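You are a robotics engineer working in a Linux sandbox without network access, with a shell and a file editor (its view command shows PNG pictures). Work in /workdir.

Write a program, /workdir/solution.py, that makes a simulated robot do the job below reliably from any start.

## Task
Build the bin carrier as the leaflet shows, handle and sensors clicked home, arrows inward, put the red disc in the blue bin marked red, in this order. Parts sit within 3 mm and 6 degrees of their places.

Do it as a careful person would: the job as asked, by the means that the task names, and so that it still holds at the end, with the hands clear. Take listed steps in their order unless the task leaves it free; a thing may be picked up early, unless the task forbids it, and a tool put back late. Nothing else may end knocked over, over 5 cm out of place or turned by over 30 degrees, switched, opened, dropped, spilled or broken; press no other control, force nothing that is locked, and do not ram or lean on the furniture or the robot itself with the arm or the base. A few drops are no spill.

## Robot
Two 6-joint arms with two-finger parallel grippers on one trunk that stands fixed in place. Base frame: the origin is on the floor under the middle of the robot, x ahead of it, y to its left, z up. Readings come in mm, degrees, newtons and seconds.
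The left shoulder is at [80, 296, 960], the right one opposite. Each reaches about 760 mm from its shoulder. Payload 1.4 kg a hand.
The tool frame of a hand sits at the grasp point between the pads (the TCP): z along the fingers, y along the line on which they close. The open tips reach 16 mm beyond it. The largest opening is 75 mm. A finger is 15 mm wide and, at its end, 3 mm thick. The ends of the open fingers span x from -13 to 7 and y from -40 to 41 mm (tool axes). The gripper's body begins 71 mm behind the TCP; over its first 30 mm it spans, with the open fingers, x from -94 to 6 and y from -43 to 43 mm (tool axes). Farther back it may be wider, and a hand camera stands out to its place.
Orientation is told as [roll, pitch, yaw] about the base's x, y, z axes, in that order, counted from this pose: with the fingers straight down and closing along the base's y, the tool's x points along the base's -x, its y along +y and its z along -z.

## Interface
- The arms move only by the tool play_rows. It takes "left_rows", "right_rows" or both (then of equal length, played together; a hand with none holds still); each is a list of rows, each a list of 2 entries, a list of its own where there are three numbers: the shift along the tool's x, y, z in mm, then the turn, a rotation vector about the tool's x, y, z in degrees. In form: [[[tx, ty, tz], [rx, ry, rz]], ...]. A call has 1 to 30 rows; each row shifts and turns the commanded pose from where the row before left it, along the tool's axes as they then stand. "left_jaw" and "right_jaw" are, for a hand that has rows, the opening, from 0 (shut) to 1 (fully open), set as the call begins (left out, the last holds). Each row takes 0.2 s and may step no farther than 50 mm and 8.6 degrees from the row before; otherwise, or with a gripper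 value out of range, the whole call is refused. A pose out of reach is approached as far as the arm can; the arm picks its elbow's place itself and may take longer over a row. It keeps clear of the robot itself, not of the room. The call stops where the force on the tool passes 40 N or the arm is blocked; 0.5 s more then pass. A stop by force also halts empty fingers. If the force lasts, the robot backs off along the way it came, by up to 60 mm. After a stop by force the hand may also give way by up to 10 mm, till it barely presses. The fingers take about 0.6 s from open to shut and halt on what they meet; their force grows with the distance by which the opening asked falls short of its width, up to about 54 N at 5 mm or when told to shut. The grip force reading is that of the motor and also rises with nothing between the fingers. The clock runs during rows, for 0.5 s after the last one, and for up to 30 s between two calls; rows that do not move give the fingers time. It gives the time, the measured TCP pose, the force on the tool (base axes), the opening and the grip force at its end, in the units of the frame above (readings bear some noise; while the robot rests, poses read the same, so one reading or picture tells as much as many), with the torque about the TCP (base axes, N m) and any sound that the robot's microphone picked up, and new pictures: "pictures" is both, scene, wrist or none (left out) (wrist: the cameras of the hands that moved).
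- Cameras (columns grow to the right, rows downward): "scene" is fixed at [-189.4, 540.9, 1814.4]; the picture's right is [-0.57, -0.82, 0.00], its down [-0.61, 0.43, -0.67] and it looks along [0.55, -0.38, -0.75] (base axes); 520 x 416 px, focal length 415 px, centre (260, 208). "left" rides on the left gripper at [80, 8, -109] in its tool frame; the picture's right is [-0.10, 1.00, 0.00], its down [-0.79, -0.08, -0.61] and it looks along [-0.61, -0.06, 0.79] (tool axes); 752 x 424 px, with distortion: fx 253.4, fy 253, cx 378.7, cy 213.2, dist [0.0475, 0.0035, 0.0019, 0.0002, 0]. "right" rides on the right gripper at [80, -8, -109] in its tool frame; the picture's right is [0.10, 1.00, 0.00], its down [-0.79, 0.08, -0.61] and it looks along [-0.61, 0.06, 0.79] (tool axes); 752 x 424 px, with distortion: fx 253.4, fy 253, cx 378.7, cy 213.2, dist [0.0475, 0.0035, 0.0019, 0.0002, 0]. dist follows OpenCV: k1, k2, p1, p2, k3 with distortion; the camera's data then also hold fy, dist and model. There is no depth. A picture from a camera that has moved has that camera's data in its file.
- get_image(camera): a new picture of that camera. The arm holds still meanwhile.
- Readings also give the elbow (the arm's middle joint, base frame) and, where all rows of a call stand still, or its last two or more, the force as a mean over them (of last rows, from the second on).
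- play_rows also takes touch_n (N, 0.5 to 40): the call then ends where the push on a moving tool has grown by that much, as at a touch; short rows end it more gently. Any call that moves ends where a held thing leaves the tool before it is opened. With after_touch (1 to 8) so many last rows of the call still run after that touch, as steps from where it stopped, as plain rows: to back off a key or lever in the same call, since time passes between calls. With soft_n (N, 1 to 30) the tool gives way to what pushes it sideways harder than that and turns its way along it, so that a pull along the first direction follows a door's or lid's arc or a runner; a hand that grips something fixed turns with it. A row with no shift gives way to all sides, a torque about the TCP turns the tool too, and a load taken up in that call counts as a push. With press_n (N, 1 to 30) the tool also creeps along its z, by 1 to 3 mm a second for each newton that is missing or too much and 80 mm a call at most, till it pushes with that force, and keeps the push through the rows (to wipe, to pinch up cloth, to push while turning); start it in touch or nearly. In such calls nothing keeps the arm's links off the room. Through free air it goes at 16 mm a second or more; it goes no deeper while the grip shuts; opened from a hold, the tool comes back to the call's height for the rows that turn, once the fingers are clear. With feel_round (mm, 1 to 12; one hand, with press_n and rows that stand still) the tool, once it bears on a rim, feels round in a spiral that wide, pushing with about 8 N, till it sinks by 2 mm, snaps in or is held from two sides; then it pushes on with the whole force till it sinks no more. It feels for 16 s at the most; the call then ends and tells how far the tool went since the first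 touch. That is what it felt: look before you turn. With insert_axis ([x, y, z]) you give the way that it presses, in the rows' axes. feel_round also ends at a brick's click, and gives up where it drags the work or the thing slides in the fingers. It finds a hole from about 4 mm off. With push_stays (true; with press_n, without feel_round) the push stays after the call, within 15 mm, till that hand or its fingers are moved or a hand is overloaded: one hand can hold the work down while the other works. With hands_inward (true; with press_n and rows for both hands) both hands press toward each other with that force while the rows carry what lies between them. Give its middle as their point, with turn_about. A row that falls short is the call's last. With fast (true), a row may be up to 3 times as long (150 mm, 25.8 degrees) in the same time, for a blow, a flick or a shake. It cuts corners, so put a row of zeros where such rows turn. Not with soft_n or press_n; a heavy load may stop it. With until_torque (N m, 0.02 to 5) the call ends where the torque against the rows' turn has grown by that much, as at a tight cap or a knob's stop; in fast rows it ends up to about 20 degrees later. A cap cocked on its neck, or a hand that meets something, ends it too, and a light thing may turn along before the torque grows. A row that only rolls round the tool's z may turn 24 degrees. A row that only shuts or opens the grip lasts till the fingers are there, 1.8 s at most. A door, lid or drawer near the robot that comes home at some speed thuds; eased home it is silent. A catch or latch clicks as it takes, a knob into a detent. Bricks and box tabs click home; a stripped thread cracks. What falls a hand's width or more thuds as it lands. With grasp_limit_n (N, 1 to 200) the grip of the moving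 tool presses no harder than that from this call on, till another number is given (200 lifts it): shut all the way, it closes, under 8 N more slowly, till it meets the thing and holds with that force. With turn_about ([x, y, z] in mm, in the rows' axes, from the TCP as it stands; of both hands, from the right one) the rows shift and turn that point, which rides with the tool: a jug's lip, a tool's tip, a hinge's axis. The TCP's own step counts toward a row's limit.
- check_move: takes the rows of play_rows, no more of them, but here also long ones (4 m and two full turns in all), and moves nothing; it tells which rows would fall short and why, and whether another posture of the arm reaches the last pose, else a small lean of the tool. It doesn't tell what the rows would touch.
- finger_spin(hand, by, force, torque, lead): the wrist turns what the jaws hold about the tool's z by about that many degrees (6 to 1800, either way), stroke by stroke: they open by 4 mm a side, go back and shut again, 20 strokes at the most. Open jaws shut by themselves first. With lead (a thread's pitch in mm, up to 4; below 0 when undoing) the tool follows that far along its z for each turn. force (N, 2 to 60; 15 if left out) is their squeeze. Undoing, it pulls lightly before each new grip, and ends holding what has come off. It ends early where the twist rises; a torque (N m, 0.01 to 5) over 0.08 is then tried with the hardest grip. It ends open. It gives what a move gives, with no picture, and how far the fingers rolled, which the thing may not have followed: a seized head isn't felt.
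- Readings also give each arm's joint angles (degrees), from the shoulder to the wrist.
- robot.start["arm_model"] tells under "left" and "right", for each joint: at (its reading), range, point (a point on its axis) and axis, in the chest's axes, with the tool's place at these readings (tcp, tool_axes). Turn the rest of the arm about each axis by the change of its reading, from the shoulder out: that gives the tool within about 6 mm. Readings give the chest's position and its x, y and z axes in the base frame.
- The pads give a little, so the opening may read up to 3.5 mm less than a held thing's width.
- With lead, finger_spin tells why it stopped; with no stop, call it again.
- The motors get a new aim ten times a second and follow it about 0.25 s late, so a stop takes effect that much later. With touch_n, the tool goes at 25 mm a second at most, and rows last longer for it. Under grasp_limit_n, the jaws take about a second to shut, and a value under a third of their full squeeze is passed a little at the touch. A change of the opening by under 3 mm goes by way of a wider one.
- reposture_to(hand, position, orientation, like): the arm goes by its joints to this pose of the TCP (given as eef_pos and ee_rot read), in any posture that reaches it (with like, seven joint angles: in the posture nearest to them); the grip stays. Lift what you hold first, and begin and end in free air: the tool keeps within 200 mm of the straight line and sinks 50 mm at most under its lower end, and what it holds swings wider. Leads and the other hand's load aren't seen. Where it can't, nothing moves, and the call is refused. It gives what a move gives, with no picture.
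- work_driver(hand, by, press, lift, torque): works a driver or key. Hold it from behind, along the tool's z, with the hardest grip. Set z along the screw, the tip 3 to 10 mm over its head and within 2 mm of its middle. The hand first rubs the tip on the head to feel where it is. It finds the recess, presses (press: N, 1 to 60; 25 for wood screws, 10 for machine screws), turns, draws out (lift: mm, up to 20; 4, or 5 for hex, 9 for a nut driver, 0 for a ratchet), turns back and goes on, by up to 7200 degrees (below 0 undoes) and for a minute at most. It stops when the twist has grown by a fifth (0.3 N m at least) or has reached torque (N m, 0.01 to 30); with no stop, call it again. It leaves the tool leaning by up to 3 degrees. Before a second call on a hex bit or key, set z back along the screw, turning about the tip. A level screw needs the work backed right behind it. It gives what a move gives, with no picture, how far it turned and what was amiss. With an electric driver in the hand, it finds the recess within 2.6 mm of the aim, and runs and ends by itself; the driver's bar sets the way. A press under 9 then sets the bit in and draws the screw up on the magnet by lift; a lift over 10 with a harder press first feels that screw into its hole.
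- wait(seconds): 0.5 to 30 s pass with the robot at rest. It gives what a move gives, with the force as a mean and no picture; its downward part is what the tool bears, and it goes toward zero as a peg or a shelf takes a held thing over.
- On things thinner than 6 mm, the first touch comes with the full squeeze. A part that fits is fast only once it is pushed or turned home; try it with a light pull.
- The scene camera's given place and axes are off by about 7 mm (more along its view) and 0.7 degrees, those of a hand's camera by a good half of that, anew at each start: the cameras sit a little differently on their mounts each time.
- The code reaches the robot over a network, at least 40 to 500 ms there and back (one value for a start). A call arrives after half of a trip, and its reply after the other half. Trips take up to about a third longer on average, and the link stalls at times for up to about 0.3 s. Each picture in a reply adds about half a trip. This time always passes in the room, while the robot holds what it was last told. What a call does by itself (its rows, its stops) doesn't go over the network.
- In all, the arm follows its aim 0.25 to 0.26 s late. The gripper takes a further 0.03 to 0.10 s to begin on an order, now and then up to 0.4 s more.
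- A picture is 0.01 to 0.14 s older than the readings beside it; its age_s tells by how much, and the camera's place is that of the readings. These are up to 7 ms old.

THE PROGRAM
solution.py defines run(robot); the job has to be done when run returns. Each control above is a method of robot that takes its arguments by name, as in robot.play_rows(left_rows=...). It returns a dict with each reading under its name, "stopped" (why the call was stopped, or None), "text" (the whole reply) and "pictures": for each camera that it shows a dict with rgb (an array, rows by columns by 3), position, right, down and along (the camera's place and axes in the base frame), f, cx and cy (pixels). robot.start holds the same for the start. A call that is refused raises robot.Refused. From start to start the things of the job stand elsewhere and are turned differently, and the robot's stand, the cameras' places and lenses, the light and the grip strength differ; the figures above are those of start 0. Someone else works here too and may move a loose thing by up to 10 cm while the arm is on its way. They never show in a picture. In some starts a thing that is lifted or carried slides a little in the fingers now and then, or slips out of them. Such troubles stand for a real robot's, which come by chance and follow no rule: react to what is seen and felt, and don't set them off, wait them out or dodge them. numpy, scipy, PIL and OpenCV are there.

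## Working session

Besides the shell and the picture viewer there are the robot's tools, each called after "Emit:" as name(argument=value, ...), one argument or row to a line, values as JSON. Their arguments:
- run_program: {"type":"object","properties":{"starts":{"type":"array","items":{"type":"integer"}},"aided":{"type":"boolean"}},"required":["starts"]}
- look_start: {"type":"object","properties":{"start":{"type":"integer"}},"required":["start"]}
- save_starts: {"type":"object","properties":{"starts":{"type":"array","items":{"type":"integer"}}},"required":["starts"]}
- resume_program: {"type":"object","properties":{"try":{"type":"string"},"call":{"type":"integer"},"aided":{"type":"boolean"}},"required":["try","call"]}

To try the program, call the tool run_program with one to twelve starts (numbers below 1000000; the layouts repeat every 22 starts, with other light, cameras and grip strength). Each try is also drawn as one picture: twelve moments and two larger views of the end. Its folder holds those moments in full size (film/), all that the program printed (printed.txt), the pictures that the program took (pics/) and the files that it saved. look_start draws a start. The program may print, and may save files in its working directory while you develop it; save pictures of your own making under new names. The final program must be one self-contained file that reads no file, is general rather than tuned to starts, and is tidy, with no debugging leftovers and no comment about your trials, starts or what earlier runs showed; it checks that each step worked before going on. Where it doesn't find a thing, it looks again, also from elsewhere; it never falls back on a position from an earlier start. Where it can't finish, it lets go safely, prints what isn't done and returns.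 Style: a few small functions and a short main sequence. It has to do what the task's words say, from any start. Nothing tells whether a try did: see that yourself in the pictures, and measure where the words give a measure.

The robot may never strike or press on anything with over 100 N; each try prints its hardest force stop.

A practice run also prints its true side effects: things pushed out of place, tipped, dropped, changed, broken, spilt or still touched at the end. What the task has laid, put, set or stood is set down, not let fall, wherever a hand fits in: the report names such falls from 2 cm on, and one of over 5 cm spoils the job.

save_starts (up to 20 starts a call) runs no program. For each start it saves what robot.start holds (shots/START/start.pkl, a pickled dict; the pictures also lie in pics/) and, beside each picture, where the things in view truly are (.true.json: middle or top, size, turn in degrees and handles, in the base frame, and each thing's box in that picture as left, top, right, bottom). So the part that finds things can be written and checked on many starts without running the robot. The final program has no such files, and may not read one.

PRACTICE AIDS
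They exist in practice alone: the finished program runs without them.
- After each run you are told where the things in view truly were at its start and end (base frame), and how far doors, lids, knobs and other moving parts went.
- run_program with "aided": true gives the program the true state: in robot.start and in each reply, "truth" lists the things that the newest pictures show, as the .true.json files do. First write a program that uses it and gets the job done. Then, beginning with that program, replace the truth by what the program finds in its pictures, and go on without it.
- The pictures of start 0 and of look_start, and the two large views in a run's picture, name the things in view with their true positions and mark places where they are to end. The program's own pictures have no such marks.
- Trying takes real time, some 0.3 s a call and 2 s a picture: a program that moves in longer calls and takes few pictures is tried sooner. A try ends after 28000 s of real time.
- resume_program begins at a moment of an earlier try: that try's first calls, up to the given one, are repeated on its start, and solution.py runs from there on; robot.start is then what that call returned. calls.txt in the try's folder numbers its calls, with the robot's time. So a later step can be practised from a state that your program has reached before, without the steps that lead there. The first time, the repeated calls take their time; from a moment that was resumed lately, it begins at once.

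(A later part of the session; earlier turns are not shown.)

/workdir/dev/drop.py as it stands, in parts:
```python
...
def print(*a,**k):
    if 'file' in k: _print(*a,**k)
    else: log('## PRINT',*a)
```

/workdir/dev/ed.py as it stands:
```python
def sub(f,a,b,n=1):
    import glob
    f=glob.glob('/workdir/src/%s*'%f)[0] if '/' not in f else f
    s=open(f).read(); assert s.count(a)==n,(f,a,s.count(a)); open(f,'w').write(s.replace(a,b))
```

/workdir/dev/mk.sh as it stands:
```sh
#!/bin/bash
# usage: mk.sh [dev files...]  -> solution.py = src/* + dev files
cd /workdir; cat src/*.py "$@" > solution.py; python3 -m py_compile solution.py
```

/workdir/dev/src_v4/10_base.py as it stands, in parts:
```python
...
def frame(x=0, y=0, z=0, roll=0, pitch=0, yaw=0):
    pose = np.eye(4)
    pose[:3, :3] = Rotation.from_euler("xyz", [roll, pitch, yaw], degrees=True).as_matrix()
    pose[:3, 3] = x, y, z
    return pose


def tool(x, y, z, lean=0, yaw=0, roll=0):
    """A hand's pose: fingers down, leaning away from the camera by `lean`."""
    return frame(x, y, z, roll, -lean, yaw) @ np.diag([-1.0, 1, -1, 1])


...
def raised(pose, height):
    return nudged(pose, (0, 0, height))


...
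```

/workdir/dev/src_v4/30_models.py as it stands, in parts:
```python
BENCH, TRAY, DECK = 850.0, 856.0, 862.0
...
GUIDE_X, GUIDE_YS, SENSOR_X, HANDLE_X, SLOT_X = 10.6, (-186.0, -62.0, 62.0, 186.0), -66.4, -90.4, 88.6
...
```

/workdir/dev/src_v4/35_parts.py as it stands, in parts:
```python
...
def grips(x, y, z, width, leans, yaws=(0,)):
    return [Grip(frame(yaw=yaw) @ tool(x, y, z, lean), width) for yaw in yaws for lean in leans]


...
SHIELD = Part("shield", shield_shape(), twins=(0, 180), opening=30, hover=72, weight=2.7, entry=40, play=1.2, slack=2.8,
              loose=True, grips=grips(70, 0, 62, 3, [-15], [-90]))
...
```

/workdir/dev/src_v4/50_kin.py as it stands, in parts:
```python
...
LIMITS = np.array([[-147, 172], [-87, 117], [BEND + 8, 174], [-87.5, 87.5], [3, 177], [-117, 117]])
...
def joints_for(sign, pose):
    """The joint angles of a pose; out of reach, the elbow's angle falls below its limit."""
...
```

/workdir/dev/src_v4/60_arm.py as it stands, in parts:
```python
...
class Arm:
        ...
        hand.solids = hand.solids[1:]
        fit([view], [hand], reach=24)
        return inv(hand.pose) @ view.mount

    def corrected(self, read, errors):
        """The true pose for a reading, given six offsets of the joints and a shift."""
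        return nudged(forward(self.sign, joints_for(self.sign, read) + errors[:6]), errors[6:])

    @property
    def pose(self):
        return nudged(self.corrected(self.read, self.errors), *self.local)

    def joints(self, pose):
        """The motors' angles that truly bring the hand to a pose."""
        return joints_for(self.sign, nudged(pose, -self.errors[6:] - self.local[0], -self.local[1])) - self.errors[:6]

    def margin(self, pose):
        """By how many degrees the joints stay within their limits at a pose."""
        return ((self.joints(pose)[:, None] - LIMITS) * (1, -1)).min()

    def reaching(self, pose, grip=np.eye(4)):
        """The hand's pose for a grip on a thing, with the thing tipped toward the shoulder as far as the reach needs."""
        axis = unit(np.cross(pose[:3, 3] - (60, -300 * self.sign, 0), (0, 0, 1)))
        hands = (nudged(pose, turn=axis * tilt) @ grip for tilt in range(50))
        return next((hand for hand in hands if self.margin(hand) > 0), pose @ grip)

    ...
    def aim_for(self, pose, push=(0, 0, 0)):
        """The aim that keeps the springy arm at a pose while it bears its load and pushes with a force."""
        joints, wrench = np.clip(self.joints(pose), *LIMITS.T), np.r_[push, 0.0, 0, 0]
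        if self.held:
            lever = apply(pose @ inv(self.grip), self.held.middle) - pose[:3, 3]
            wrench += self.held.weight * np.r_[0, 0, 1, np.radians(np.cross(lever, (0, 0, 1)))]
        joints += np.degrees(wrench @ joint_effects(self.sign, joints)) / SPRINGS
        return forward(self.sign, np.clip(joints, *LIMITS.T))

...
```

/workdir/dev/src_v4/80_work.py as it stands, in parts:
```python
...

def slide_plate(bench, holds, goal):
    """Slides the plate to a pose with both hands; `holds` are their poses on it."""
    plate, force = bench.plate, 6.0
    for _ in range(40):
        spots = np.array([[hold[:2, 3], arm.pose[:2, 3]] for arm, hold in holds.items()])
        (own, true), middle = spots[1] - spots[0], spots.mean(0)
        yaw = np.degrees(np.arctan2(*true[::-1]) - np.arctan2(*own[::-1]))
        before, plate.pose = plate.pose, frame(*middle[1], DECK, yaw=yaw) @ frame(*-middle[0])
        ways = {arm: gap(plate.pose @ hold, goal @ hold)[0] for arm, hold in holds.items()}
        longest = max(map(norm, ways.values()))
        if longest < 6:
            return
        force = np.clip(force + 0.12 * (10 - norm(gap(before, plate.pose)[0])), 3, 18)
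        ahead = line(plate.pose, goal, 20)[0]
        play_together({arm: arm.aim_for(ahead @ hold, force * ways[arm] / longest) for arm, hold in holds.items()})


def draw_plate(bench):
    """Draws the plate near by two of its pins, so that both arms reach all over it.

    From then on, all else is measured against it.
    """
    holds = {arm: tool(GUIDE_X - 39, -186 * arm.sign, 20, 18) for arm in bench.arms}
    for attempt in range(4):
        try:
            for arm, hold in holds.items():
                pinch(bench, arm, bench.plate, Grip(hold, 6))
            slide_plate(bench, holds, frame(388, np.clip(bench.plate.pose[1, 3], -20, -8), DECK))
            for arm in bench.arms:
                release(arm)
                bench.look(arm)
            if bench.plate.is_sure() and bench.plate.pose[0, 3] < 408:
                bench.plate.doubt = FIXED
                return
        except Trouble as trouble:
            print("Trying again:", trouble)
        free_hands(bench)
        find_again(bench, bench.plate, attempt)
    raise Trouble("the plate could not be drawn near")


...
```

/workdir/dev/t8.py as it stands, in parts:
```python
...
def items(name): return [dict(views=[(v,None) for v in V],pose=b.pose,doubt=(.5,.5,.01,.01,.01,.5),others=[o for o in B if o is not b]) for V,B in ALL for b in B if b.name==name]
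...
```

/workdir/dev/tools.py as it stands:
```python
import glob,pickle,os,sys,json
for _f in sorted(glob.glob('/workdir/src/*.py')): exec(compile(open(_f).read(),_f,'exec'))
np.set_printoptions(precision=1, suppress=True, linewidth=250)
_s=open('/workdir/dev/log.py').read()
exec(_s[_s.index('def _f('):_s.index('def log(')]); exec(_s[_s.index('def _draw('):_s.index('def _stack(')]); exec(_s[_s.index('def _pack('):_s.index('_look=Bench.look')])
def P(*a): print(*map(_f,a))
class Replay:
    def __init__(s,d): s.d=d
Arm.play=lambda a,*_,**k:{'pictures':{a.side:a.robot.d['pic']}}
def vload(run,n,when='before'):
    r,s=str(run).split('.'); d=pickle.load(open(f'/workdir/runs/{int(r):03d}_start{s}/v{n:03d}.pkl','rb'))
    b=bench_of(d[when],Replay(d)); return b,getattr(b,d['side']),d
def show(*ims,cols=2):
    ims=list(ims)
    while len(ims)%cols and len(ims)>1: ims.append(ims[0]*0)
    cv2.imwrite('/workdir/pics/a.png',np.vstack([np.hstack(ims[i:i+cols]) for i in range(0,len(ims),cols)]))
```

```bash
cd /workdir && cat > dev/y.py <<'EOF'
exec(open('/workdir/dev/tools.py').read())
for D in sorted(glob.glob('/workdir/runs/01[689]*')+glob.glob('/workdir/runs/02*')):
    out=[]
    for f in sorted(glob.glob(D+'/v*.pkl')):
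        d=pickle.load(open(f,'rb'))
        a=[a for a in d['before']['arms'] if a['side']==d['side']][0]
        r,m=joints_for(a['sign'],a['read']),joints_for(a['sign'],a['aim'])
        if m[3]>80: out.append('%s%s%s %.0f/%.0f(%.0f)'%(f[-7:-4],a['side'][0],'*' if a['held'] is not None else '',r[3],m[3],r[5]))
    print(D[-11:],'err %.1f'%d['before']['arms'][1]['errors'][3],*out)
s=pickle.load(open('/workdir/shots/19/start.pkl','rb'))
for k,j in s['arm_model']['left'].items(): print(k,j)
print(s['left_joint angles'], joints_for(-1,frame(*s["left_eef_pos"], *s["left_ee_rot"]) @ tool(0, 0, 0)))
EOF
python3 dev/y.py | cut -c1-900
```

```text
016_start13 err 0.9 026l 81/80(-20) 120r 84/85(45) 170l 86/86(-79) 175l 86/87(-81) 181l* 84/87(-80) 184l* 84/86(-80) 187l* 84/85(-80) 190l* 86/87(-80) 193l* 85/86(-80) 195l* 85/85(-80) 198l* 86/87(-79) 200l* 87/87(-79) 224l 88/86(39) 263r 85/85(57) 399l 86/87(39) 441r* 82/84(-38) 456l 88/87(33) 491r 87/87(39) 521r 87/87(39) 554r 87/87(40) 587r 85/85(39)
/016_start2 err -0.7 026l 82/82(-21) 133r 85/84(41) 184l 88/86(-83) 189l 88/88(-84) 196l* 83/87(-84) 199l* 87/88(-84) 202l* 85/86(-84) 205l* 85/85(-84) 208l* 84/85(-84) 210l* 86/87(-84) 212l* 86/86(-83) 214l* 87/86(-83) 221l* 87/85(109) 237l 88/87(38) 269r 85/84(53) 400l 87/87(38) 496r 87/85(35) 527r 87/86(36) 559r 87/86(35) 588r 88/86(35) 590r 87/85(35) 621r 87/86(35) 653r 88/86(35) 684r 87/86(35) 716r 88/87(35) 745r 88/86(35) 778r 88/87(35)
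/016_start3 err -2.2 026l 83/83(-16) 130r 84/86(41) 151r 80/80(29) 177l 87/87(-83) 182l 84/85(-85) 189l* 83/87(-85) 192l* 85/87(-85) 195l* 85/87(-85) 198l* 85/88(-85) 201l* 84/87(-85) 204l* 86/86(-84) 207l* 86/86(-84) 210l* 86/86(-83) 217l* 82/82(113) 235l 85/85(44) 261r 86/87(52) 394l 86/86(43) 437r* 85/86(-43) 481r 86/87(35) 505r 84/85(35)
/016_start4 err -0.6 025r 87/87(-33) 032l 81/81(-19) 134r 87/87(43) 157r 80/81(31) 184l 86/85(-81) 189l 87/85(-82) 196l* 84/87(-82) 199l* 87/88(-83) 202l* 87/88(-83) 205l* 86/86(-83) 208l* 85/85(-82) 211l* 87/87(-82) 213l* 86/85(-82) 215l* 87/86(-81) 222l* 82/81(111) 241l 88/86(41) 267r 85/86(54) 398l 87/86(41) 464r 81/80(-43) 474r* 82/86(-43) 519r 86/86(37) 548r 85/86(36)
/016_start5 err -1.3 026l 82/82(-17) 126r 85/84(43) 176l 85/85(-87) 188l* 84/87(-88) 190l* 85/85(-88) 192l* 87/87(-88) 195l* 84/85(-88) 197l* 86/86(-88) 200l* 84/85(-88) 202l* 85/85(-88) 204l* 86/85(-87) 211l* 87/85(114) 226l 85/86(43) 257r 83/84(55) 388l 86/87(43) 491r 81/82(-10) 501r* 79/82(-40) 581r 84/86(38) 611r 83/85(38) 641r 85/87(38)
/016_start7 err 0.7 025r 82/83(-31) 032l 80/80(-14) 158r 81/87(45) 161l 83/83(41) 163l 84/85(47) 169l 85/86(78) 173l 83/83(36)
018_start10 err -0.8 025r 81/81(-38) 032l 83/82(-20) 143r 84/86(46) 197l 85/85(-88) 202l 86/85(-89) 209l* 81/88(-89) 212l* 87/88(-89) 215l* 86/87(-89) 218l* 84/86(-89) 220l* 87/87(-89) 222l* 86/86(-89) 225l* 87/87(-89) 227l* 88/87(-88) 234l* 87/86(108) 265l 80/81(44) 290r 81/82(51) 424l 81/81(43) 473r 80/81(51) 483r 83/85(50)
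018_start11 err 1.0 025r 82/83(-34) 135r 85/85(48) 184l 87/86(-88) 195l* 81/83(-89) 198l* 81/82(-90) 201l* 82/83(-90) 204l* 83/84(-89) 207l* 86/85(-89) 210l* 88/87(-89) 212l* 85/85(-89) 215l* 86/85(-88) 258r 84/84(53) 392l 80/80(46) 476r 82/81(54) 486r 83/83(53)
018_start15 err -0.8 025r 86/86(-33) 032l 81/81(-18) 130r 86/86(48) 179l 86/86(-79) 184l 85/85(-81) 191l* 84/87(-81) 194l* 87/87(-81) 197l* 85/86(-81) 200l* 84/86(-81) 203l* 87/87(-80) 205l* 87/87(-80) 207l* 85/85(-80) 210l* 85/85(-79) 217l* 82/80(112) 233l 82/82(47) 260r 83/84(53) 409l 83/82(47) 461r 84/86(52) 471r 82/84(53)
018_start16 err 0.1 025r 82/82(-34) 032l 81/81(-20) 130r 85/85(49) 180l 85/84(-85) 184l 85/84(-86) 191l* 83/88(-86) 194l* 85/87(-86) 197l* 84/86(-86) 200l* 86/87(-86) 203l* 86/87(-86) 206l* 87/86(-85) 208l* 87/87(-85) 210l* 87/87(-84) 217l* 82/81(109) 232l 82/82(45) 254r 86/85(54) 381l 81/81(44) 434r 81/81(54) 444r 84/83(53)
018_start17 err 2.3 123r 86/86(51) 170l 84/85(-88) 176l* 82/83(-89) 178l* 82/82(-89) 180l* 84/85(-89) 183l* 84/87(-88) 186l* 84/87(-88) 189l* 84/87(-88) 192l* 85/87(-88) 195l* 85/87(-88) 202l* 83/82(108) 251r 81/82(56) 421r* 82/82(-39) 430r 81/81(54) 440r 81/81(55)
018_start18 err 1.6 025r 88/87(-32) 158r 85/85(49) 205l 85/86(-88) 217l 85/88(-89) 224l* 83/88(-90) 227l* 85/84(-90) 230l* 84/87(-90) 233l* 83/86(-90) 236l* 84/84(-90) 239l* 85/87(-90) 242l* 86/87(-89) 245l* 85/84(-89) 281l 81/81(-33) 287l 86/86(107) 321l* 85/84(109) 373r 88/87(54) 395r 82/82(43) 403r 87/86(-26) 451r 82/82(43) 565r 81/80(-24) 576r* 84/86(-39) 586r 84/85(54) 594r 82/82(43) 596r 86/86(53)
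018_start19 err 3.2 025r 84/84(-31) 128r 86/87(50) 177l 82/85(-89) 200l* 82/83(-90) 203l* 82/85(-90) 206l* 82/87(-90) 209l* 82/87(-90) 212l* 83/87(-89) 219l* 81/83(109) 275l* 83/84(113) 381l 81/85(111) 412l* 83/85(113) 443l 82/82(111) 474l* 82/86(113) 508l 81/85(111) 539l* 83/86(113) 672l 82/83(111) 703l* 82/86(112) 773l 79/87(-75)
/018_start8 err 1.8 025r 81/81(-34) 129r 85/85(48) 179l 85/86(-82) 191l 85/88(-82) 198l* 83/88(-82) 201l* 84/85(-82) 204l* 84/88(-82) 207l* 84/87(-82) 210l* 84/87(-82) 213l* 85/86(-82) 216l* 85/86(-82) 219l* 86/87(-81) 226l* 81/80(111) 255l 86/86(113) 286l* 84/83(115)
019_start18 err 1.5 025r 87/87(-32) 089r 85/85(35) 108l 85/86(29) 151r 85/85(37) 173l 84/84(38) 200r 87/87(48) 249r 84/84(28) 337r 86/86(32) 368l 84/85(-89) 376l 86/87(-89) 383l* 84/88(-89) 386l* 85/87(-90) 389l* 84/86(-90) 391l* 86/87(-90) 394l* 86/87(-90) 396l* 84/85(-90) 399l* 85/84(-90) 402l* 86/85(-89) 408l* 85/84(107)
019_start19 err 3.2 025r 84/84(-31) 169r 80/81(44) 253r 80/80(36) 328r 80/81(26) 376r 87/87(50) 500l 81/85(-90) 513l* 81/81(-90) 515l* 80/81(-90) 518l* 81/85(-89) 521l* 82/86(-89) 524l* 81/87(-89) 527l* 81/87(-90) 530l* 82/87(-91) 533l* 82/85(-88)
/019_start8 err 1.8 025r 81/82(-34) 081r 84/86(38) 100l 70/85(31) 116r 81/81(42) 144l 82/82(45) 216r 83/86(28) 252r 83/83(41) 283r 85/85(49) 420l 85/86(-82) 429l 85/88(-83) 436l* 84/88(-84) 439l* 84/88(-84) 442l* 84/86(-84) 445l* 83/85(-84) 448l* 82/86(-84) 451l* 85/88(-83) 454l* 86/85(-83) 457l* 86/85(-83) 463l* 86/85(110)
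020_start18 err 1.5 025r 87/87(-32) 087r 87/87(38) 113r 83/83(30) 174r 86/86(19) 197r 83/84(28) 241r 84/85(48) 302r 86/87(37) 399l 84/85(-88) 403l 85/86(-89) 410l* 84/88(-89) 413l* 85/88(-90) 416l* 84/87(-90) 419l* 84/86(-90) 422l* 84/87(-90) 425l* 86/87(-90) 427l* 86/86(-90) 430l* 86/86(-89) 436l* 85/85(104)
020_start19 err 3.2 025r 85/84(-31) 197r 86/87(50) 346l 82/86(-90) 365l* 81/88(-91) 368l* 81/84(-92) 371l* 80/87(-92) 374l* 82/86(-92) 377l* 81/87(-91) 380l* 82/87(-92) 383l* 82/86(-92) 386l* 83/87(-91) 392l* 81/80(111)
/020_start3 err -2.4 026l 84/83(-16) 078r 86/86(36) 107l 79/80(49) 132l 82/82(33) 192r 86/87(32) 210r 86/87(25) 233r 86/87(46) 373l 85/86(-84) 378l 86/86(-85) 384l* 84/87(-85) 387l* 84/85(-85) 389l* 86/86(-85) 392l* 85/86(-85) 395l* 84/85(-85) 397l* 86/87(-85) 399l* 87/87(-85) 401l* 87/87(-84) 407l* 86/85(112) 412l* 81/80(113) 427l 81/81(49)
/020_start8 err 1.8 025r 82/82(-34) 082r 83/85(38) 185r 81/82(28) 208r 85/87(49) 352l 84/85(-83) 358l 85/86(-83) 362l* 85/86(-83) 365l* 85/87(-83) 368l* 84/87(-84) 371l* 84/85(-84) 374l* 83/86(-84) 377l* 85/87(-84) 380l* 85/87(-84) 383l* 85/84(-83) 389l* 86/86(111)
at [10.99, 7.79, 0.0, 118.46, 53.12, 90.16, 11.08]
range [[-148.0, 173.0], [-88.0, 118.0], [0.0, 0.0], [2.0, 175.0], [-88.0, 88.0], [2.0, 178.0], [-118.0, 118.0]]
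point [[60.0, 300.0, -40.9], [79.6, 296.2, 0.0], [79.6, 296.2, 0.0], [114.8, 289.3, 261.6], [343.5, 244.9, 165.1], [383.1, 237.2, 91.5], [344.8, 244.8, 55.8]]
axis [[0.0, 0.0, -1.0], [0.1907, 0.9816, 0.0], [0.0, 0.0, 0.0], [0.1907, 0.9816, 0.0], [0.1907, 0.9816, 0.0], [0.9816, -0.1907, 0.011], [-0.0114, -0.0007, 0.9999]]
slides [False, False, False, False, False, False, False]
tcp [302.2, 244.8, -75.7]
tool_axes [[-0.9999, -0.0016, -0.0114], [-0.0016, 1.0, 0.0007], [0.0114, 0.0007, -0.9999]]
[11.0, 7.8, 0.0, 118.5, 53.1, 90.2, 11.1] [ 11.    7.8 118.6  53.   90.1  11.1]
```

```bash
cd /workdir && grep -H CAL runs/01[23689]*/log.txt runs/02*/log.txt | sed 's/runs.//; s/.log.txt//; s/-0\.0/0.0/g' | awk '{print $1,$4,$12,$13,$14,"|",$21,$22,$23}' | sort -t_ -k2 -u; cat > dev/y.py <<'EOF'
exec(open('/workdir/dev/tools.py').read())
b,arm,d=vload('20.19',365,'before')
arm.local=arm.local*0
for e in (0,-6,-8,-10):
  arm.errors=np.zeros(9); arm.errors[5]=e
  for px,yaw in ((388,0),(408,0),(400,1.5),(400,-3)):
    seat=frame(px,-14,DECK,yaw=yaw)@frame(SLOT_X,yaw=180)
    P(e,px,yaw,[arm.joints(raised(seat,h)@SHIELD.grips[0].pose)[[2,3,5]] for h in (0,48,70)],arm.reaching(raised(seat,70),SHIELD.grips[0].pose))
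EOF
python3 dev/y.py
```

```text
018_start10:20 5.5 1.3 -0.7 3.8 | -0.8 0.2 1.4
018_start11:20 4.0 2.1 1.6 -0.3 | 1.0 -0.1 -0.7
016_start13:20 5.0 1.2 -1.4 -1.5 | 0.9 0.7 1.4
018_start15:20 3.9 -1.5 0.3 -0.4 | -0.8 -0.6 -0.7
018_start16:20 4.0 1.8 -0.6 -0.1 | 0.1 -0.8 1.6
018_start17:20 4.5 1.3 0.4 -2.0 | 2.3 -1.1 1.4
020_start18:20 7.8 -3.1 -0.6 -0.9 | 1.5 -1.1 4.3
018_start18:20 8.2 -3.1 -0.6 -1.0 | 1.6 -1.1 4.4
019_start18:20 8.3 -3.1 -0.6 -0.9 | 1.5 -1.1 4.4
018_start19:20 6.8 1.4 2.2 -2.5 | 3.2 0.0 1.7
019_start19:20 6.9 1.3 2.2 -2.5 | 3.2 0.0 1.7
020_start19:20 7.0 1.4 2.1 -2.5 | 3.2 0.0 1.7
016_start2:20 5.9 0.2 -0.4 2.3 | -0.7 -1.3 2.3
020_start3:20 5.4 -2.5 0.9 2.2 | -2.4 1.8 -3.2
016_start3:20 7.1 -2.5 0.9 2.0 | -2.2 1.8 -3.1
016_start4:20 3.9 -2.8 1.6 -0.1 | -0.6 -1.2 -0.1
016_start5:20 5.9 -2.1 -0.9 0.0 | -1.3 -1.6 -1.6
016_start7:20 7.9 2.0 4.1 -2.5 | 0.7 -0.8 -5.6
018_start8:20 3.8 3.2 1.3 0.3 | 1.8 -1.5 -1.1
020_start8:20 4.2 3.1 1.3 0.2 | 1.8 -1.5 -1.1
019_start8:20 4.4 3.2 1.3 0.2 | 1.8 -1.5 -1.0
0 388 0 [[68.6 66.7 111.5] [57.0 77.9 111.5] [49.7 83.9 111.5]] <476.6 56.0 994.0 0.0 15.0 90.0>
0 408 0 [[59.4 70.7 110.6] [45.5 83.0 110.6] [35.0 90.5 110.6]] <495.7 56.6 993.3 -0.8 15.6 89.8>
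0 400 1.5 [[65.7 67.7 112.4] [53.6 79.1 112.4] [45.6 85.4 112.4]] <486.7 58.3 994.0 0.0 15.0 91.5>
0 400 -3 [[58.1 71.9 108.1] [43.6 84.4 108.1] [32.2 92.4 108.1]] <490.4 52.5 992.6 -1.7 16.1 86.5>
-6 388 0 [[68.6 66.7 117.5] [57.0 77.9 117.5] [49.7 83.9 117.5]] <472.4 59.2 990.1 -4.2 18.0 88.8>
-6 408 0 [[59.4 70.7 116.6] [45.5 83.0 116.6] [35.0 90.5 116.6]] <495.7 56.6 993.3 -0.8 15.6 89.8>
-6 400 1.5 [[65.7 67.7 118.4] [53.6 79.1 118.4] [45.6 85.4 118.4]] <486.7 58.3 994.0 0.0 15.0 91.5>
-6 400 -3 [[58.1 71.9 114.1] [43.6 84.4 114.1] [32.2 92.4 114.1]] <490.4 52.5 992.6 -1.7 16.1 86.5>
-8 388 0 [[68.6 66.7 119.5] [57.0 77.9 119.5] [49.7 83.9 119.5]] <476.6 56.0 994.0 0.0 15.0 90.0>
-8 408 0 [[59.4 70.7 118.6] [45.5 83.0 118.6] [35.0 90.5 118.6]] <496.6 56.0 994.0 0.0 15.0 90.0>
-8 400 1.5 [[65.7 67.7 120.4] [53.6 79.1 120.4] [45.6 85.4 120.4]] <486.7 58.3 994.0 0.0 15.0 91.5>
-8 400 -3 [[58.1 71.9 116.1] [43.6 84.4 116.1] [32.2 92.4 116.1]] <490.4 52.5 992.6 -1.7 16.1 86.5>
-10 388 0 [[68.6 66.7 121.5] [57.0 77.9 121.5] [49.7 83.9 121.5]] <476.6 56.0 994.0 0.0 15.0 90.0>
-10 408 0 [[59.4 70.7 120.6] [45.5 83.0 120.6] [35.0 90.5 120.6]] <496.6 56.0 994.0 0.0 15.0 90.0>
-10 400 1.5 [[65.7 67.7 122.4] [53.6 79.1 122.4] [45.6 85.4 122.4]] <486.7 58.3 994.0 0.0 15.0 91.5>
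-10 400 -3 [[58.1 71.9 118.1] [43.6 84.4 118.1] [32.2 92.4 118.1]] <480.3 60.1 981.9 -13.5 22.9 82.6>
```

```bash
cd /workdir && cat > dev/e.py <<'EOF'
exec(open('/workdir/dev/ed.py').read())
sub('60','''    def joints(self, pose):
''','''    @property
    def limits(self):
        """The joints' ranges in the motors' angles: an offset brings one of the true stops nearer."""
        return LIMITS - 1.5 * np.c_[np.minimum(self.errors[:6], 0), np.maximum(self.errors[:6], 0)]

    def joints(self, pose):
''')
sub('60','- LIMITS) * (1, -1)','- self.limits) * (1, -1)')
sub('60','*LIMITS.T','*self.limits.T',2)
sub('70','*LIMITS.T','*arm.limits.T')
sub('80','''    From then on, all else is measured against it.
    """
''','''    It is turned a little if the left hand could not otherwise roll far enough to set the shield in.
    From then on, all else is measured against it.
    """
    goal = frame(388, np.clip(bench.plate.pose[1, 3], -20, -8), DECK, yaw=min(bench.left.errors[5] + 3, 0))
''')
sub('80','slide_plate(bench, holds, frame(388, np.clip(bench.plate.pose[1, 3], -20, -8), DECK))','slide_plate(bench, holds, goal)')
EOF
python3 dev/e.py; grep -n LIMITS src/*; dev/mk.sh dev/log.py
```

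```text
src/50_kin.py:4:LIMITS = np.array([[-147, 172], [-87, 117], [BEND + 8, 174], [-87.5, 87.5], [3, 177], [-117, 117]])
src/60_arm.py:54:        return LIMITS - 1.5 * np.c_[np.minimum(self.errors[:6], 0), np.maximum(self.errors[:6], 0)]
```

Emit:
run_program(
  starts=[7,19,23,27,30,35,40,48],
  aided=true,
)

```text
start 7: the program ran to its end; ended at 1050 s after 632 calls; force stops 1, the hardest at 40 N; side effects: none; picture: runs/021_start7/film.png
truly, at the start (base frame, mm): carrier plate middle [535.0, -16.0, 876.0], turned -92.0 degrees; bin guide middle [413.0, -283.0, 866.0], turned -96.0 degrees; bin guide middle [408.0, -335.0, 866.0], turned -96.0 degrees; bin guide middle [403.0, -386.0, 866.0], turned -96.0 degrees; bin guide middle [398.0, -438.0, 866.0], turned -96.0 degrees; splash shield middle [562.0, 436.0, 906.0], turned -90.0 degrees; carrier bin middle [444.0, 574.0, 895.0], turned -90.0 degrees; carrier bin middle [444.0, 437.0, 895.0], turned -90.0 degrees; carrier bin middle [443.0, 300.0, 895.0], turned -90.0 degrees; bin sensor middle [347.0, -490.0, 865.0], turned -96.0 degrees; bin sensor middle [393.0, -495.0, 865.0], turned -96.0 degrees; bin sensor middle [438.0, -499.0, 865.0], turned -96.0 degrees; pull handle middle [381.0, -614.0, 876.0], turned -6.0 degrees; red disc middle [386.0, -559.0, 890.0], turned 84.0 degrees; blue bin marked red top [452.0, 574.0, 859.0], turned -90.0 degrees; guide parts tray middle [397.0, -447.0, 869.0], turned -96.0 degrees
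truly, at the end (base frame, mm): carrier plate middle [397.0, -17.0, 876.0], turned -89.0 degrees; bin guide middle [404.0, 169.0, 872.0], turned -89.0 degrees; bin guide middle [407.0, -79.0, 872.0], turned -89.0 degrees; bin guide middle [409.0, -203.0, 872.0], turned -89.0 degrees; splash shield middle [485.0, -17.0, 912.0], turned 91.0 degrees; carrier bin middle [406.0, 106.0, 901.0], turned -90.0 degrees; carrier bin middle [407.0, -16.0, 901.0], turned -89.0 degrees; carrier bin middle [409.0, -140.0, 901.0], turned -89.0 degrees; bin sensor middle [329.0, -18.0, 871.0], turned -89.0 degrees; bin sensor middle [328.0, 106.0, 871.0], turned -89.0 degrees; bin sensor middle [331.0, -142.0, 871.0], turned -89.0 degrees; pull handle middle [305.0, -18.0, 882.0], turned 91.0 degrees; red disc middle [412.0, 105.0, 867.0], turned 167.0 degrees; blue bin marked red top [413.0, 106.0, 865.0], turned -90.0 degrees; guide parts tray middle [397.0, -447.0, 869.0], turned -96.0 degrees; bin kit tray middle [472.0, 436.0, 866.0], turned -89.0 degrees
Trying again: stopped in row 6 (right hand): the force on the tool passed its limit at 40 N (the readings are from after the stop); the commanded pose is now the measured one

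start 19: the program ran to its end; ended at 827 s after 503 calls; force stops 0; side effects: none; picture: runs/021_start19/film.png
truly, at the start (base frame, mm): carrier plate middle [460.0, -18.0, 876.0], turned -88.0 degrees; bin guide middle [384.0, -277.0, 866.0], turned -87.0 degrees; bin guide middle [387.0, -329.0, 866.0], turned -87.0 degrees; bin guide middle [391.0, -381.0, 866.0], turned -87.0 degrees; bin guide middle [394.0, -433.0, 866.0], turned -87.0 degrees; splash shield middle [561.0, 411.0, 906.0], turned -94.0 degrees; carrier bin middle [453.0, 556.0, 895.0], turned -94.0 degrees; carrier bin middle [444.0, 420.0, 895.0], turned -94.0 degrees; carrier bin middle [434.0, 283.0, 895.0], turned -94.0 degrees; bin sensor middle [351.0, -492.0, 865.0], turned -87.0 degrees; bin sensor middle [397.0, -489.0, 865.0], turned -87.0 degrees; bin sensor middle [443.0, -487.0, 865.0], turned -87.0 degrees; pull handle middle [405.0, -609.0, 876.0], turned 3.0 degrees; red disc middle [401.0, -553.0, 890.0], turned 93.0 degrees; blue bin marked red top [461.0, 556.0, 859.0], turned -94.0 degrees; guide parts tray middle [394.0, -442.0, 869.0], turned -87.0 degrees
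truly, at the end (base frame, mm): carrier plate middle [408.0, -16.0, 876.0], turned -90.0 degrees; bin guide middle [417.0, 170.0, 872.0], turned -90.0 degrees; bin guide middle [418.0, 46.0, 872.0], turned -90.0 degrees; bin guide middle [419.0, -78.0, 872.0], turned -89.0 degrees; bin guide middle [419.0, -203.0, 872.0], turned -90.0 degrees; splash shield middle [496.0, -16.0, 912.0], turned 90.0 degrees; carrier bin middle [418.0, 106.0, 901.0], turned -90.0 degrees; carrier bin middle [420.0, -16.0, 901.0], turned -89.0 degrees; carrier bin middle [421.0, -140.0, 901.0], turned -89.0 degrees; bin sensor middle [342.0, -141.0, 871.0], turned -88.0 degrees; bin sensor middle [341.0, -17.0, 871.0], turned -89.0 degrees; bin sensor middle [340.0, 107.0, 871.0], turned -88.0 degrees; pull handle middle [317.0, -17.0, 882.0], turned 91.0 degrees; red disc middle [423.0, 114.0, 867.0], turned -172.0 degrees; blue bin marked red top [426.0, 106.0, 865.0], turned -90.0 degrees; guide parts tray middle [394.0, -442.0, 869.0], turned -87.0 degrees
Trying again: the sensor is not where it was

start 23: the program ran to its end; ended at 803 s after 486 calls; force stops 0; side effects: none; picture: runs/021_start23/film.png
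truly, at the start (base frame, mm): carrier plate middle [531.0, -15.0, 876.0], turned -86.0 degrees; bin guide middle [411.0, -286.0, 866.0], turned -95.0 degrees; bin guide middle [407.0, -338.0, 866.0], turned -95.0 degrees; bin guide middle [403.0, -390.0, 866.0], turned -95.0 degrees; bin guide middle [399.0, -442.0, 866.0], turned -95.0 degrees; splash shield middle [569.0, 417.0, 906.0], turned -92.0 degrees; carrier bin middle [456.0, 558.0, 895.0], turned -92.0 degrees; carrier bin middle [451.0, 421.0, 895.0], turned -92.0 degrees; carrier bin middle [447.0, 284.0, 895.0], turned -92.0 degrees; bin sensor middle [348.0, -495.0, 865.0], turned -95.0 degrees; bin sensor middle [394.0, -499.0, 865.0], turned -95.0 degrees; bin sensor middle [440.0, -502.0, 865.0], turned -95.0 degrees; pull handle middle [385.0, -618.0, 876.0], turned -5.0 degrees; red disc middle [389.0, -563.0, 890.0], turned 85.0 degrees; blue bin marked red top [464.0, 558.0, 859.0], turned -92.0 degrees; guide parts tray middle [398.0, -451.0, 869.0], turned -95.0 degrees
truly, at the end (base frame, mm): carrier plate middle [406.0, -14.0, 876.0], turned -90.0 degrees; bin guide middle [416.0, 172.0, 872.0], turned -90.0 degrees; bin guide middle [416.0, 48.0, 872.0], turned -90.0 degrees; bin guide middle [417.0, -77.0, 872.0], turned -90.0 degrees; bin guide middle [417.0, -201.0, 872.0], turned -90.0 degrees; splash shield middle [494.0, -15.0, 912.0], turned 90.0 degrees; carrier bin middle [418.0, 110.0, 901.0], turned -90.0 degrees; carrier bin middle [417.0, -14.0, 901.0], turned -90.0 degrees; carrier bin middle [418.0, -137.0, 901.0], turned -90.0 degrees; bin sensor middle [339.0, 110.0, 871.0], turned -90.0 degrees; bin sensor middle [339.0, -14.0, 871.0], turned -90.0 degrees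; bin sensor middle [339.0, -138.0, 871.0], turned -90.0 degrees; pull handle middle [315.0, -14.0, 882.0], turned 90.0 degrees; red disc middle [416.0, 113.0, 867.0], turned -174.0 degrees; blue bin marked red top [425.0, 110.0, 865.0], turned -90.0 degrees; guide parts tray middle [398.0, -451.0, 869.0], turned -95.0 degrees

start 27: the program ran to its end; ended at 770 s after 427 calls; force stops 1, the hardest at 40 N; side effects: none; picture: runs/021_start27/film.png
truly, at the start (base frame, mm): carrier plate middle [491.0, -26.0, 876.0], turned -90.0 degrees; bin guide middle [397.0, -301.0, 866.0], turned -89.0 degrees; bin guide middle [398.0, -353.0, 866.0], turned -89.0 degrees; bin guide middle [398.0, -405.0, 866.0], turned -89.0 degrees; bin guide middle [399.0, -457.0, 866.0], turned -89.0 degrees; splash shield middle [547.0, 434.0, 906.0], turned -92.0 degrees; carrier bin middle [434.0, 575.0, 895.0], turned -92.0 degrees; carrier bin middle [430.0, 438.0, 895.0], turned -92.0 degrees; carrier bin middle [425.0, 301.0, 895.0], turned -92.0 degrees; bin sensor middle [354.0, -514.0, 865.0], turned -89.0 degrees; bin sensor middle [400.0, -514.0, 865.0], turned -89.0 degrees; bin sensor middle [446.0, -513.0, 865.0], turned -89.0 degrees; pull handle middle [402.0, -634.0, 876.0], turned 1.0 degrees; red disc middle [401.0, -578.0, 890.0], turned 91.0 degrees; blue bin marked red top [442.0, 575.0, 859.0], turned -92.0 degrees; guide parts tray middle [399.0, -466.0, 869.0], turned -89.0 degrees
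truly, at the end (base frame, mm): carrier plate middle [391.0, -18.0, 876.0], turned -90.0 degrees; bin guide middle [400.0, 168.0, 872.0], turned -90.0 degrees; bin guide middle [400.0, 44.0, 872.0], turned -90.0 degrees; bin guide middle [401.0, -80.0, 872.0], turned -90.0 degrees; bin guide middle [402.0, -204.0, 872.0], turned -90.0 degrees; splash shield middle [514.0, 437.0, 875.0], turned -92.0 degrees; carrier bin middle [411.0, 574.0, 896.0], turned -92.0 degrees; carrier bin middle [407.0, 440.0, 895.0], turned -92.0 degrees; carrier bin middle [382.0, 312.0, 898.0], turned -107.0 degrees; bin sensor middle [354.0, -514.0, 865.0], turned -89.0 degrees; bin sensor middle [400.0, -514.0, 865.0], turned -89.0 degrees; bin sensor middle [446.0, -513.0, 865.0], turned -89.0 degrees; pull handle middle [402.0, -634.0, 876.0], turned 1.0 degrees; red disc middle [401.0, -578.0, 890.0], turned 91.0 degrees; blue bin marked red top [418.0, 574.0, 859.0], turned -92.0 degrees; guide parts tray middle [399.0, -466.0, 869.0], turned -89.0 degrees
Trying again: stopped in row 2 (left hand): the force on the tool passed its limit at 40 N (the readings are from after the stop); the commanded pose is now the measured one
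Trying again: the shield does not go in
Trying again: not found: shield
Trying again: not found: shield
Trying again: not found: shield
Trying again: not found: shield
Trying again: not found: shield
Trying again: not found: shield
Trying again: not found: shield
Trying again: not found: shield
Stopped: the shield could not be put in its place. Not done: shield, sensor, sensor, sensor, handle, green bin, white bin, red bin, disc

start 30: the program ran to its end; ended at 934 s after 521 calls; force stops 0; side effects: none; picture: runs/021_start30/film.png
truly, at the start (base frame, mm): carrier plate middle [456.0, 1.0, 876.0], turned -89.0 degrees; bin guide middle [407.0, -267.0, 866.0], turned -88.0 degrees; bin guide middle [409.0, -319.0, 866.0], turned -88.0 degrees; bin guide middle [411.0, -371.0, 866.0], turned -88.0 degrees; bin guide middle [413.0, -423.0, 866.0], turned -88.0 degrees; splash shield middle [553.0, 435.0, 906.0], turned -87.0 degrees; carrier bin middle [427.0, 566.0, 895.0], turned -87.0 degrees; carrier bin middle [435.0, 429.0, 895.0], turned -87.0 degrees; carrier bin middle [443.0, 292.0, 895.0], turned -87.0 degrees; bin sensor middle [369.0, -482.0, 865.0], turned -88.0 degrees; bin sensor middle [415.0, -480.0, 865.0], turned -88.0 degrees; bin sensor middle [461.0, -478.0, 865.0], turned -88.0 degrees; pull handle middle [420.0, -600.0, 876.0], turned 2.0 degrees; red disc middle [418.0, -544.0, 890.0], turned 92.0 degrees; blue bin marked red top [435.0, 566.0, 859.0], turned -87.0 degrees; guide parts tray middle [413.0, -432.0, 869.0], turned -88.0 degrees
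truly, at the end (base frame, mm): carrier plate middle [407.0, -6.0, 876.0], turned -89.0 degrees; bin guide middle [415.0, 181.0, 872.0], turned -89.0 degrees; bin guide middle [416.0, 56.0, 872.0], turned -89.0 degrees; bin guide middle [417.0, -68.0, 872.0], turned -89.0 degrees; bin guide middle [418.0, -192.0, 872.0], turned -89.0 degrees; splash shield middle [494.0, -5.0, 912.0], turned 91.0 degrees; carrier bin middle [418.0, 117.0, 901.0], turned -89.0 degrees; carrier bin middle [419.0, -5.0, 901.0], turned -89.0 degrees; carrier bin middle [419.0, -129.0, 901.0], turned -89.0 degrees; bin sensor middle [341.0, -130.0, 871.0], turned -89.0 degrees; bin sensor middle [338.0, 118.0, 871.0], turned -88.0 degrees; bin sensor middle [339.0, -6.0, 871.0], turned -89.0 degrees; pull handle middle [316.0, -7.0, 882.0], turned 91.0 degrees; red disc middle [420.0, 122.0, 867.0], turned 172.0 degrees; blue bin marked red top [425.0, 117.0, 865.0], turned -89.0 degrees; guide parts tray middle [413.0, -432.0, 869.0], turned -88.0 degrees
Trying again: stopped in row 11 (left hand): the held thing left the tool; the commanded pose is now the measured one
Trying again: the guide lay on its side

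start 35: the program ran to its end; ended at 1075 s after 553 calls; force stops 0; side effects: none; picture: runs/021_start35/film.png
truly, at the start (base frame, mm): carrier plate middle [451.0, -17.0, 876.0], turned -86.0 degrees; bin guide middle [416.0, -281.0, 866.0], turned -91.0 degrees; bin guide middle [415.0, -333.0, 866.0], turned -91.0 degrees; bin guide middle [414.0, -385.0, 866.0], turned -91.0 degrees; bin guide middle [413.0, -437.0, 866.0], turned -91.0 degrees; splash shield middle [567.0, 441.0, 906.0], turned -82.0 degrees; carrier bin middle [432.0, 561.0, 895.0], turned -82.0 degrees; carrier bin middle [451.0, 425.0, 895.0], turned -82.0 degrees; carrier bin middle [470.0, 290.0, 895.0], turned -82.0 degrees; bin sensor middle [366.0, -493.0, 865.0], turned -91.0 degrees; bin sensor middle [412.0, -494.0, 865.0], turned -91.0 degrees; bin sensor middle [458.0, -495.0, 865.0], turned -91.0 degrees; pull handle middle [409.0, -614.0, 876.0], turned -1.0 degrees; red disc middle [410.0, -558.0, 890.0], turned 89.0 degrees; blue bin marked red top [440.0, 562.0, 859.0], turned -82.0 degrees; guide parts tray middle [413.0, -446.0, 869.0], turned -91.0 degrees
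truly, at the end (base frame, mm): carrier plate middle [402.0, -16.0, 876.0], turned -90.0 degrees; bin guide middle [413.0, 170.0, 872.0], turned -90.0 degrees; bin guide middle [413.0, 46.0, 872.0], turned -91.0 degrees; bin guide middle [412.0, -78.0, 872.0], turned -90.0 degrees; bin guide middle [411.0, -203.0, 872.0], turned -90.0 degrees; splash shield middle [490.0, -18.0, 912.0], turned 90.0 degrees; carrier bin middle [413.0, 109.0, 901.0], turned -91.0 degrees; carrier bin middle [415.0, -18.0, 901.0], turned -90.0 degrees; carrier bin middle [414.0, -141.0, 901.0], turned -90.0 degrees; bin sensor middle [336.0, 108.0, 871.0], turned -90.0 degrees; bin sensor middle [335.0, -16.0, 871.0], turned -92.0 degrees; bin sensor middle [334.0, -140.0, 871.0], turned -91.0 degrees; pull handle middle [311.0, -16.0, 882.0], turned 90.0 degrees; red disc middle [416.0, 113.0, 867.0], turned 179.0 degrees; blue bin marked red top [421.0, 109.0, 865.0], turned -91.0 degrees; guide parts tray middle [413.0, -446.0, 869.0], turned -91.0 degrees
truly, parts that move: top machine drawer slides from 0 (shut) to 360 (open) mm: 0 at the start, 0 to 0 on the way, 0 at the end; second cupboard door turns from 0 (shut) to 110 (open) degrees: 0 at the start, 0 to 0 on the way, 0 at the end; bin drawer slides from 0 (shut) to 170 (open) mm: 0 at the start, 0 to 0 on the way, 0 at the end
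Trying again: stopped in row 8 (right hand): the held thing left the tool; the commanded pose is now the measured one
Trying again: the guide is not where it was

start 40: the program ran to its end; ended at 1270 s after 559 calls; force stops 0; side effects: none; picture: runs/021_start40/film.png
truly, at the start (base frame, mm): carrier plate middle [506.0, -10.0, 876.0], turned -98.0 degrees; bin guide middle [394.0, -296.0, 866.0], turned -90.0 degrees; bin guide middle [394.0, -348.0, 866.0], turned -90.0 degrees; bin guide middle [394.0, -400.0, 866.0], turned -90.0 degrees; bin guide middle [394.0, -452.0, 866.0], turned -90.0 degrees; splash shield middle [567.0, 437.0, 906.0], turned -88.0 degrees; carrier bin middle [443.0, 569.0, 895.0], turned -88.0 degrees; carrier bin middle [449.0, 432.0, 895.0], turned -88.0 degrees; carrier bin middle [455.0, 295.0, 895.0], turned -88.0 degrees; bin sensor middle [348.0, -509.0, 865.0], turned -90.0 degrees; bin sensor middle [394.0, -509.0, 865.0], turned -90.0 degrees; bin sensor middle [440.0, -509.0, 865.0], turned -90.0 degrees; pull handle middle [393.0, -629.0, 876.0], turned 0.0 degrees; red disc middle [394.0, -573.0, 890.0], turned 90.0 degrees; blue bin marked red top [451.0, 569.0, 859.0], turned -88.0 degrees; guide parts tray middle [394.0, -461.0, 869.0], turned -90.0 degrees
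truly, at the end (base frame, mm): carrier plate middle [393.0, -9.0, 876.0], turned -90.0 degrees; bin guide middle [403.0, 178.0, 872.0], turned -90.0 degrees; bin guide middle [403.0, 54.0, 872.0], turned -90.0 degrees; bin guide middle [403.0, -70.0, 872.0], turned -90.0 degrees; bin guide middle [404.0, -195.0, 872.0], turned -90.0 degrees; splash shield middle [481.0, -9.0, 912.0], turned 90.0 degrees; carrier bin middle [405.0, -7.0, 901.0], turned -90.0 degrees; carrier bin middle [302.0, 363.0, 893.0], turned -45.0 degrees; carrier bin middle [404.0, -132.0, 901.0], turned -90.0 degrees; bin sensor middle [326.0, -9.0, 871.0], turned -90.0 degrees; bin sensor middle [326.0, 115.0, 871.0], turned -88.0 degrees; bin sensor middle [327.0, -133.0, 871.0], turned -91.0 degrees; pull handle middle [302.0, -9.0, 882.0], turned 90.0 degrees; red disc middle [394.0, -573.0, 890.0], turned 90.0 degrees; guide parts tray middle [394.0, -461.0, 869.0], turned -90.0 degrees; bin kit tray middle [455.0, 412.0, 866.0], turned -89.0 degrees
Trying again: the white bin is not where it was
Trying again: the red bin is not where it was
Trying again: not found: red bin
Trying again: not found: red bin
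Trying again: not found: red bin
Trying again: not found: red bin
Trying again: not found: red bin
Trying again: not found: red bin
Trying again: not found: red bin
Trying again: not found: red bin
Trying again: not found: red bin
Stopped: the red bin could not be put in its place. Not done: red bin, disc

start 48: the program ran to its end; ended at 845 s after 497 calls; force stops 0; side effects: none; picture: runs/021_start48/film.png
truly, at the start (base frame, mm): carrier plate middle [523.0, -13.0, 876.0], turned -86.0 degrees; bin guide middle [389.0, -282.0, 866.0], turned -91.0 degrees; bin guide middle [388.0, -334.0, 866.0], turned -91.0 degrees; bin guide middle [387.0, -386.0, 866.0], turned -91.0 degrees; bin guide middle [386.0, -438.0, 866.0], turned -91.0 degrees; splash shield middle [567.0, 441.0, 906.0], turned -85.0 degrees; carrier bin middle [437.0, 567.0, 895.0], turned -85.0 degrees; carrier bin middle [450.0, 430.0, 895.0], turned -85.0 degrees; carrier bin middle [462.0, 294.0, 895.0], turned -85.0 degrees; bin sensor middle [340.0, -495.0, 865.0], turned -91.0 degrees; bin sensor middle [386.0, -495.0, 865.0], turned -91.0 degrees; bin sensor middle [432.0, -496.0, 865.0], turned -91.0 degrees; pull handle middle [384.0, -615.0, 876.0], turned -1.0 degrees; red disc middle [385.0, -559.0, 890.0], turned 89.0 degrees; blue bin marked red top [445.0, 567.0, 859.0], turned -85.0 degrees; guide parts tray middle [386.0, -447.0, 869.0], turned -91.0 degrees
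truly, at the end (base frame, mm): carrier plate middle [390.0, -13.0, 876.0], turned -90.0 degrees; bin guide middle [400.0, 173.0, 872.0], turned -90.0 degrees; bin guide middle [400.0, 49.0, 872.0], turned -90.0 degrees; bin guide middle [400.0, -75.0, 872.0], turned -90.0 degrees; bin guide middle [400.0, -199.0, 872.0], turned -90.0 degrees; splash shield middle [478.0, -13.0, 912.0], turned 90.0 degrees; carrier bin middle [400.0, 110.0, 901.0], turned -90.0 degrees; carrier bin middle [402.0, -14.0, 901.0], turned -90.0 degrees; carrier bin middle [401.0, -138.0, 901.0], turned -90.0 degrees; bin sensor middle [323.0, -13.0, 871.0], turned -89.0 degrees; bin sensor middle [323.0, 111.0, 871.0], turned -89.0 degrees; bin sensor middle [323.0, -137.0, 871.0], turned -90.0 degrees; pull handle middle [299.0, -13.0, 882.0], turned 90.0 degrees; red disc middle [400.0, 111.0, 867.0], turned 172.0 degrees; blue bin marked red top [408.0, 110.0, 865.0], turned -90.0 degrees; guide parts tray middle [386.0, -447.0, 869.0], turned -91.0 degrees
```

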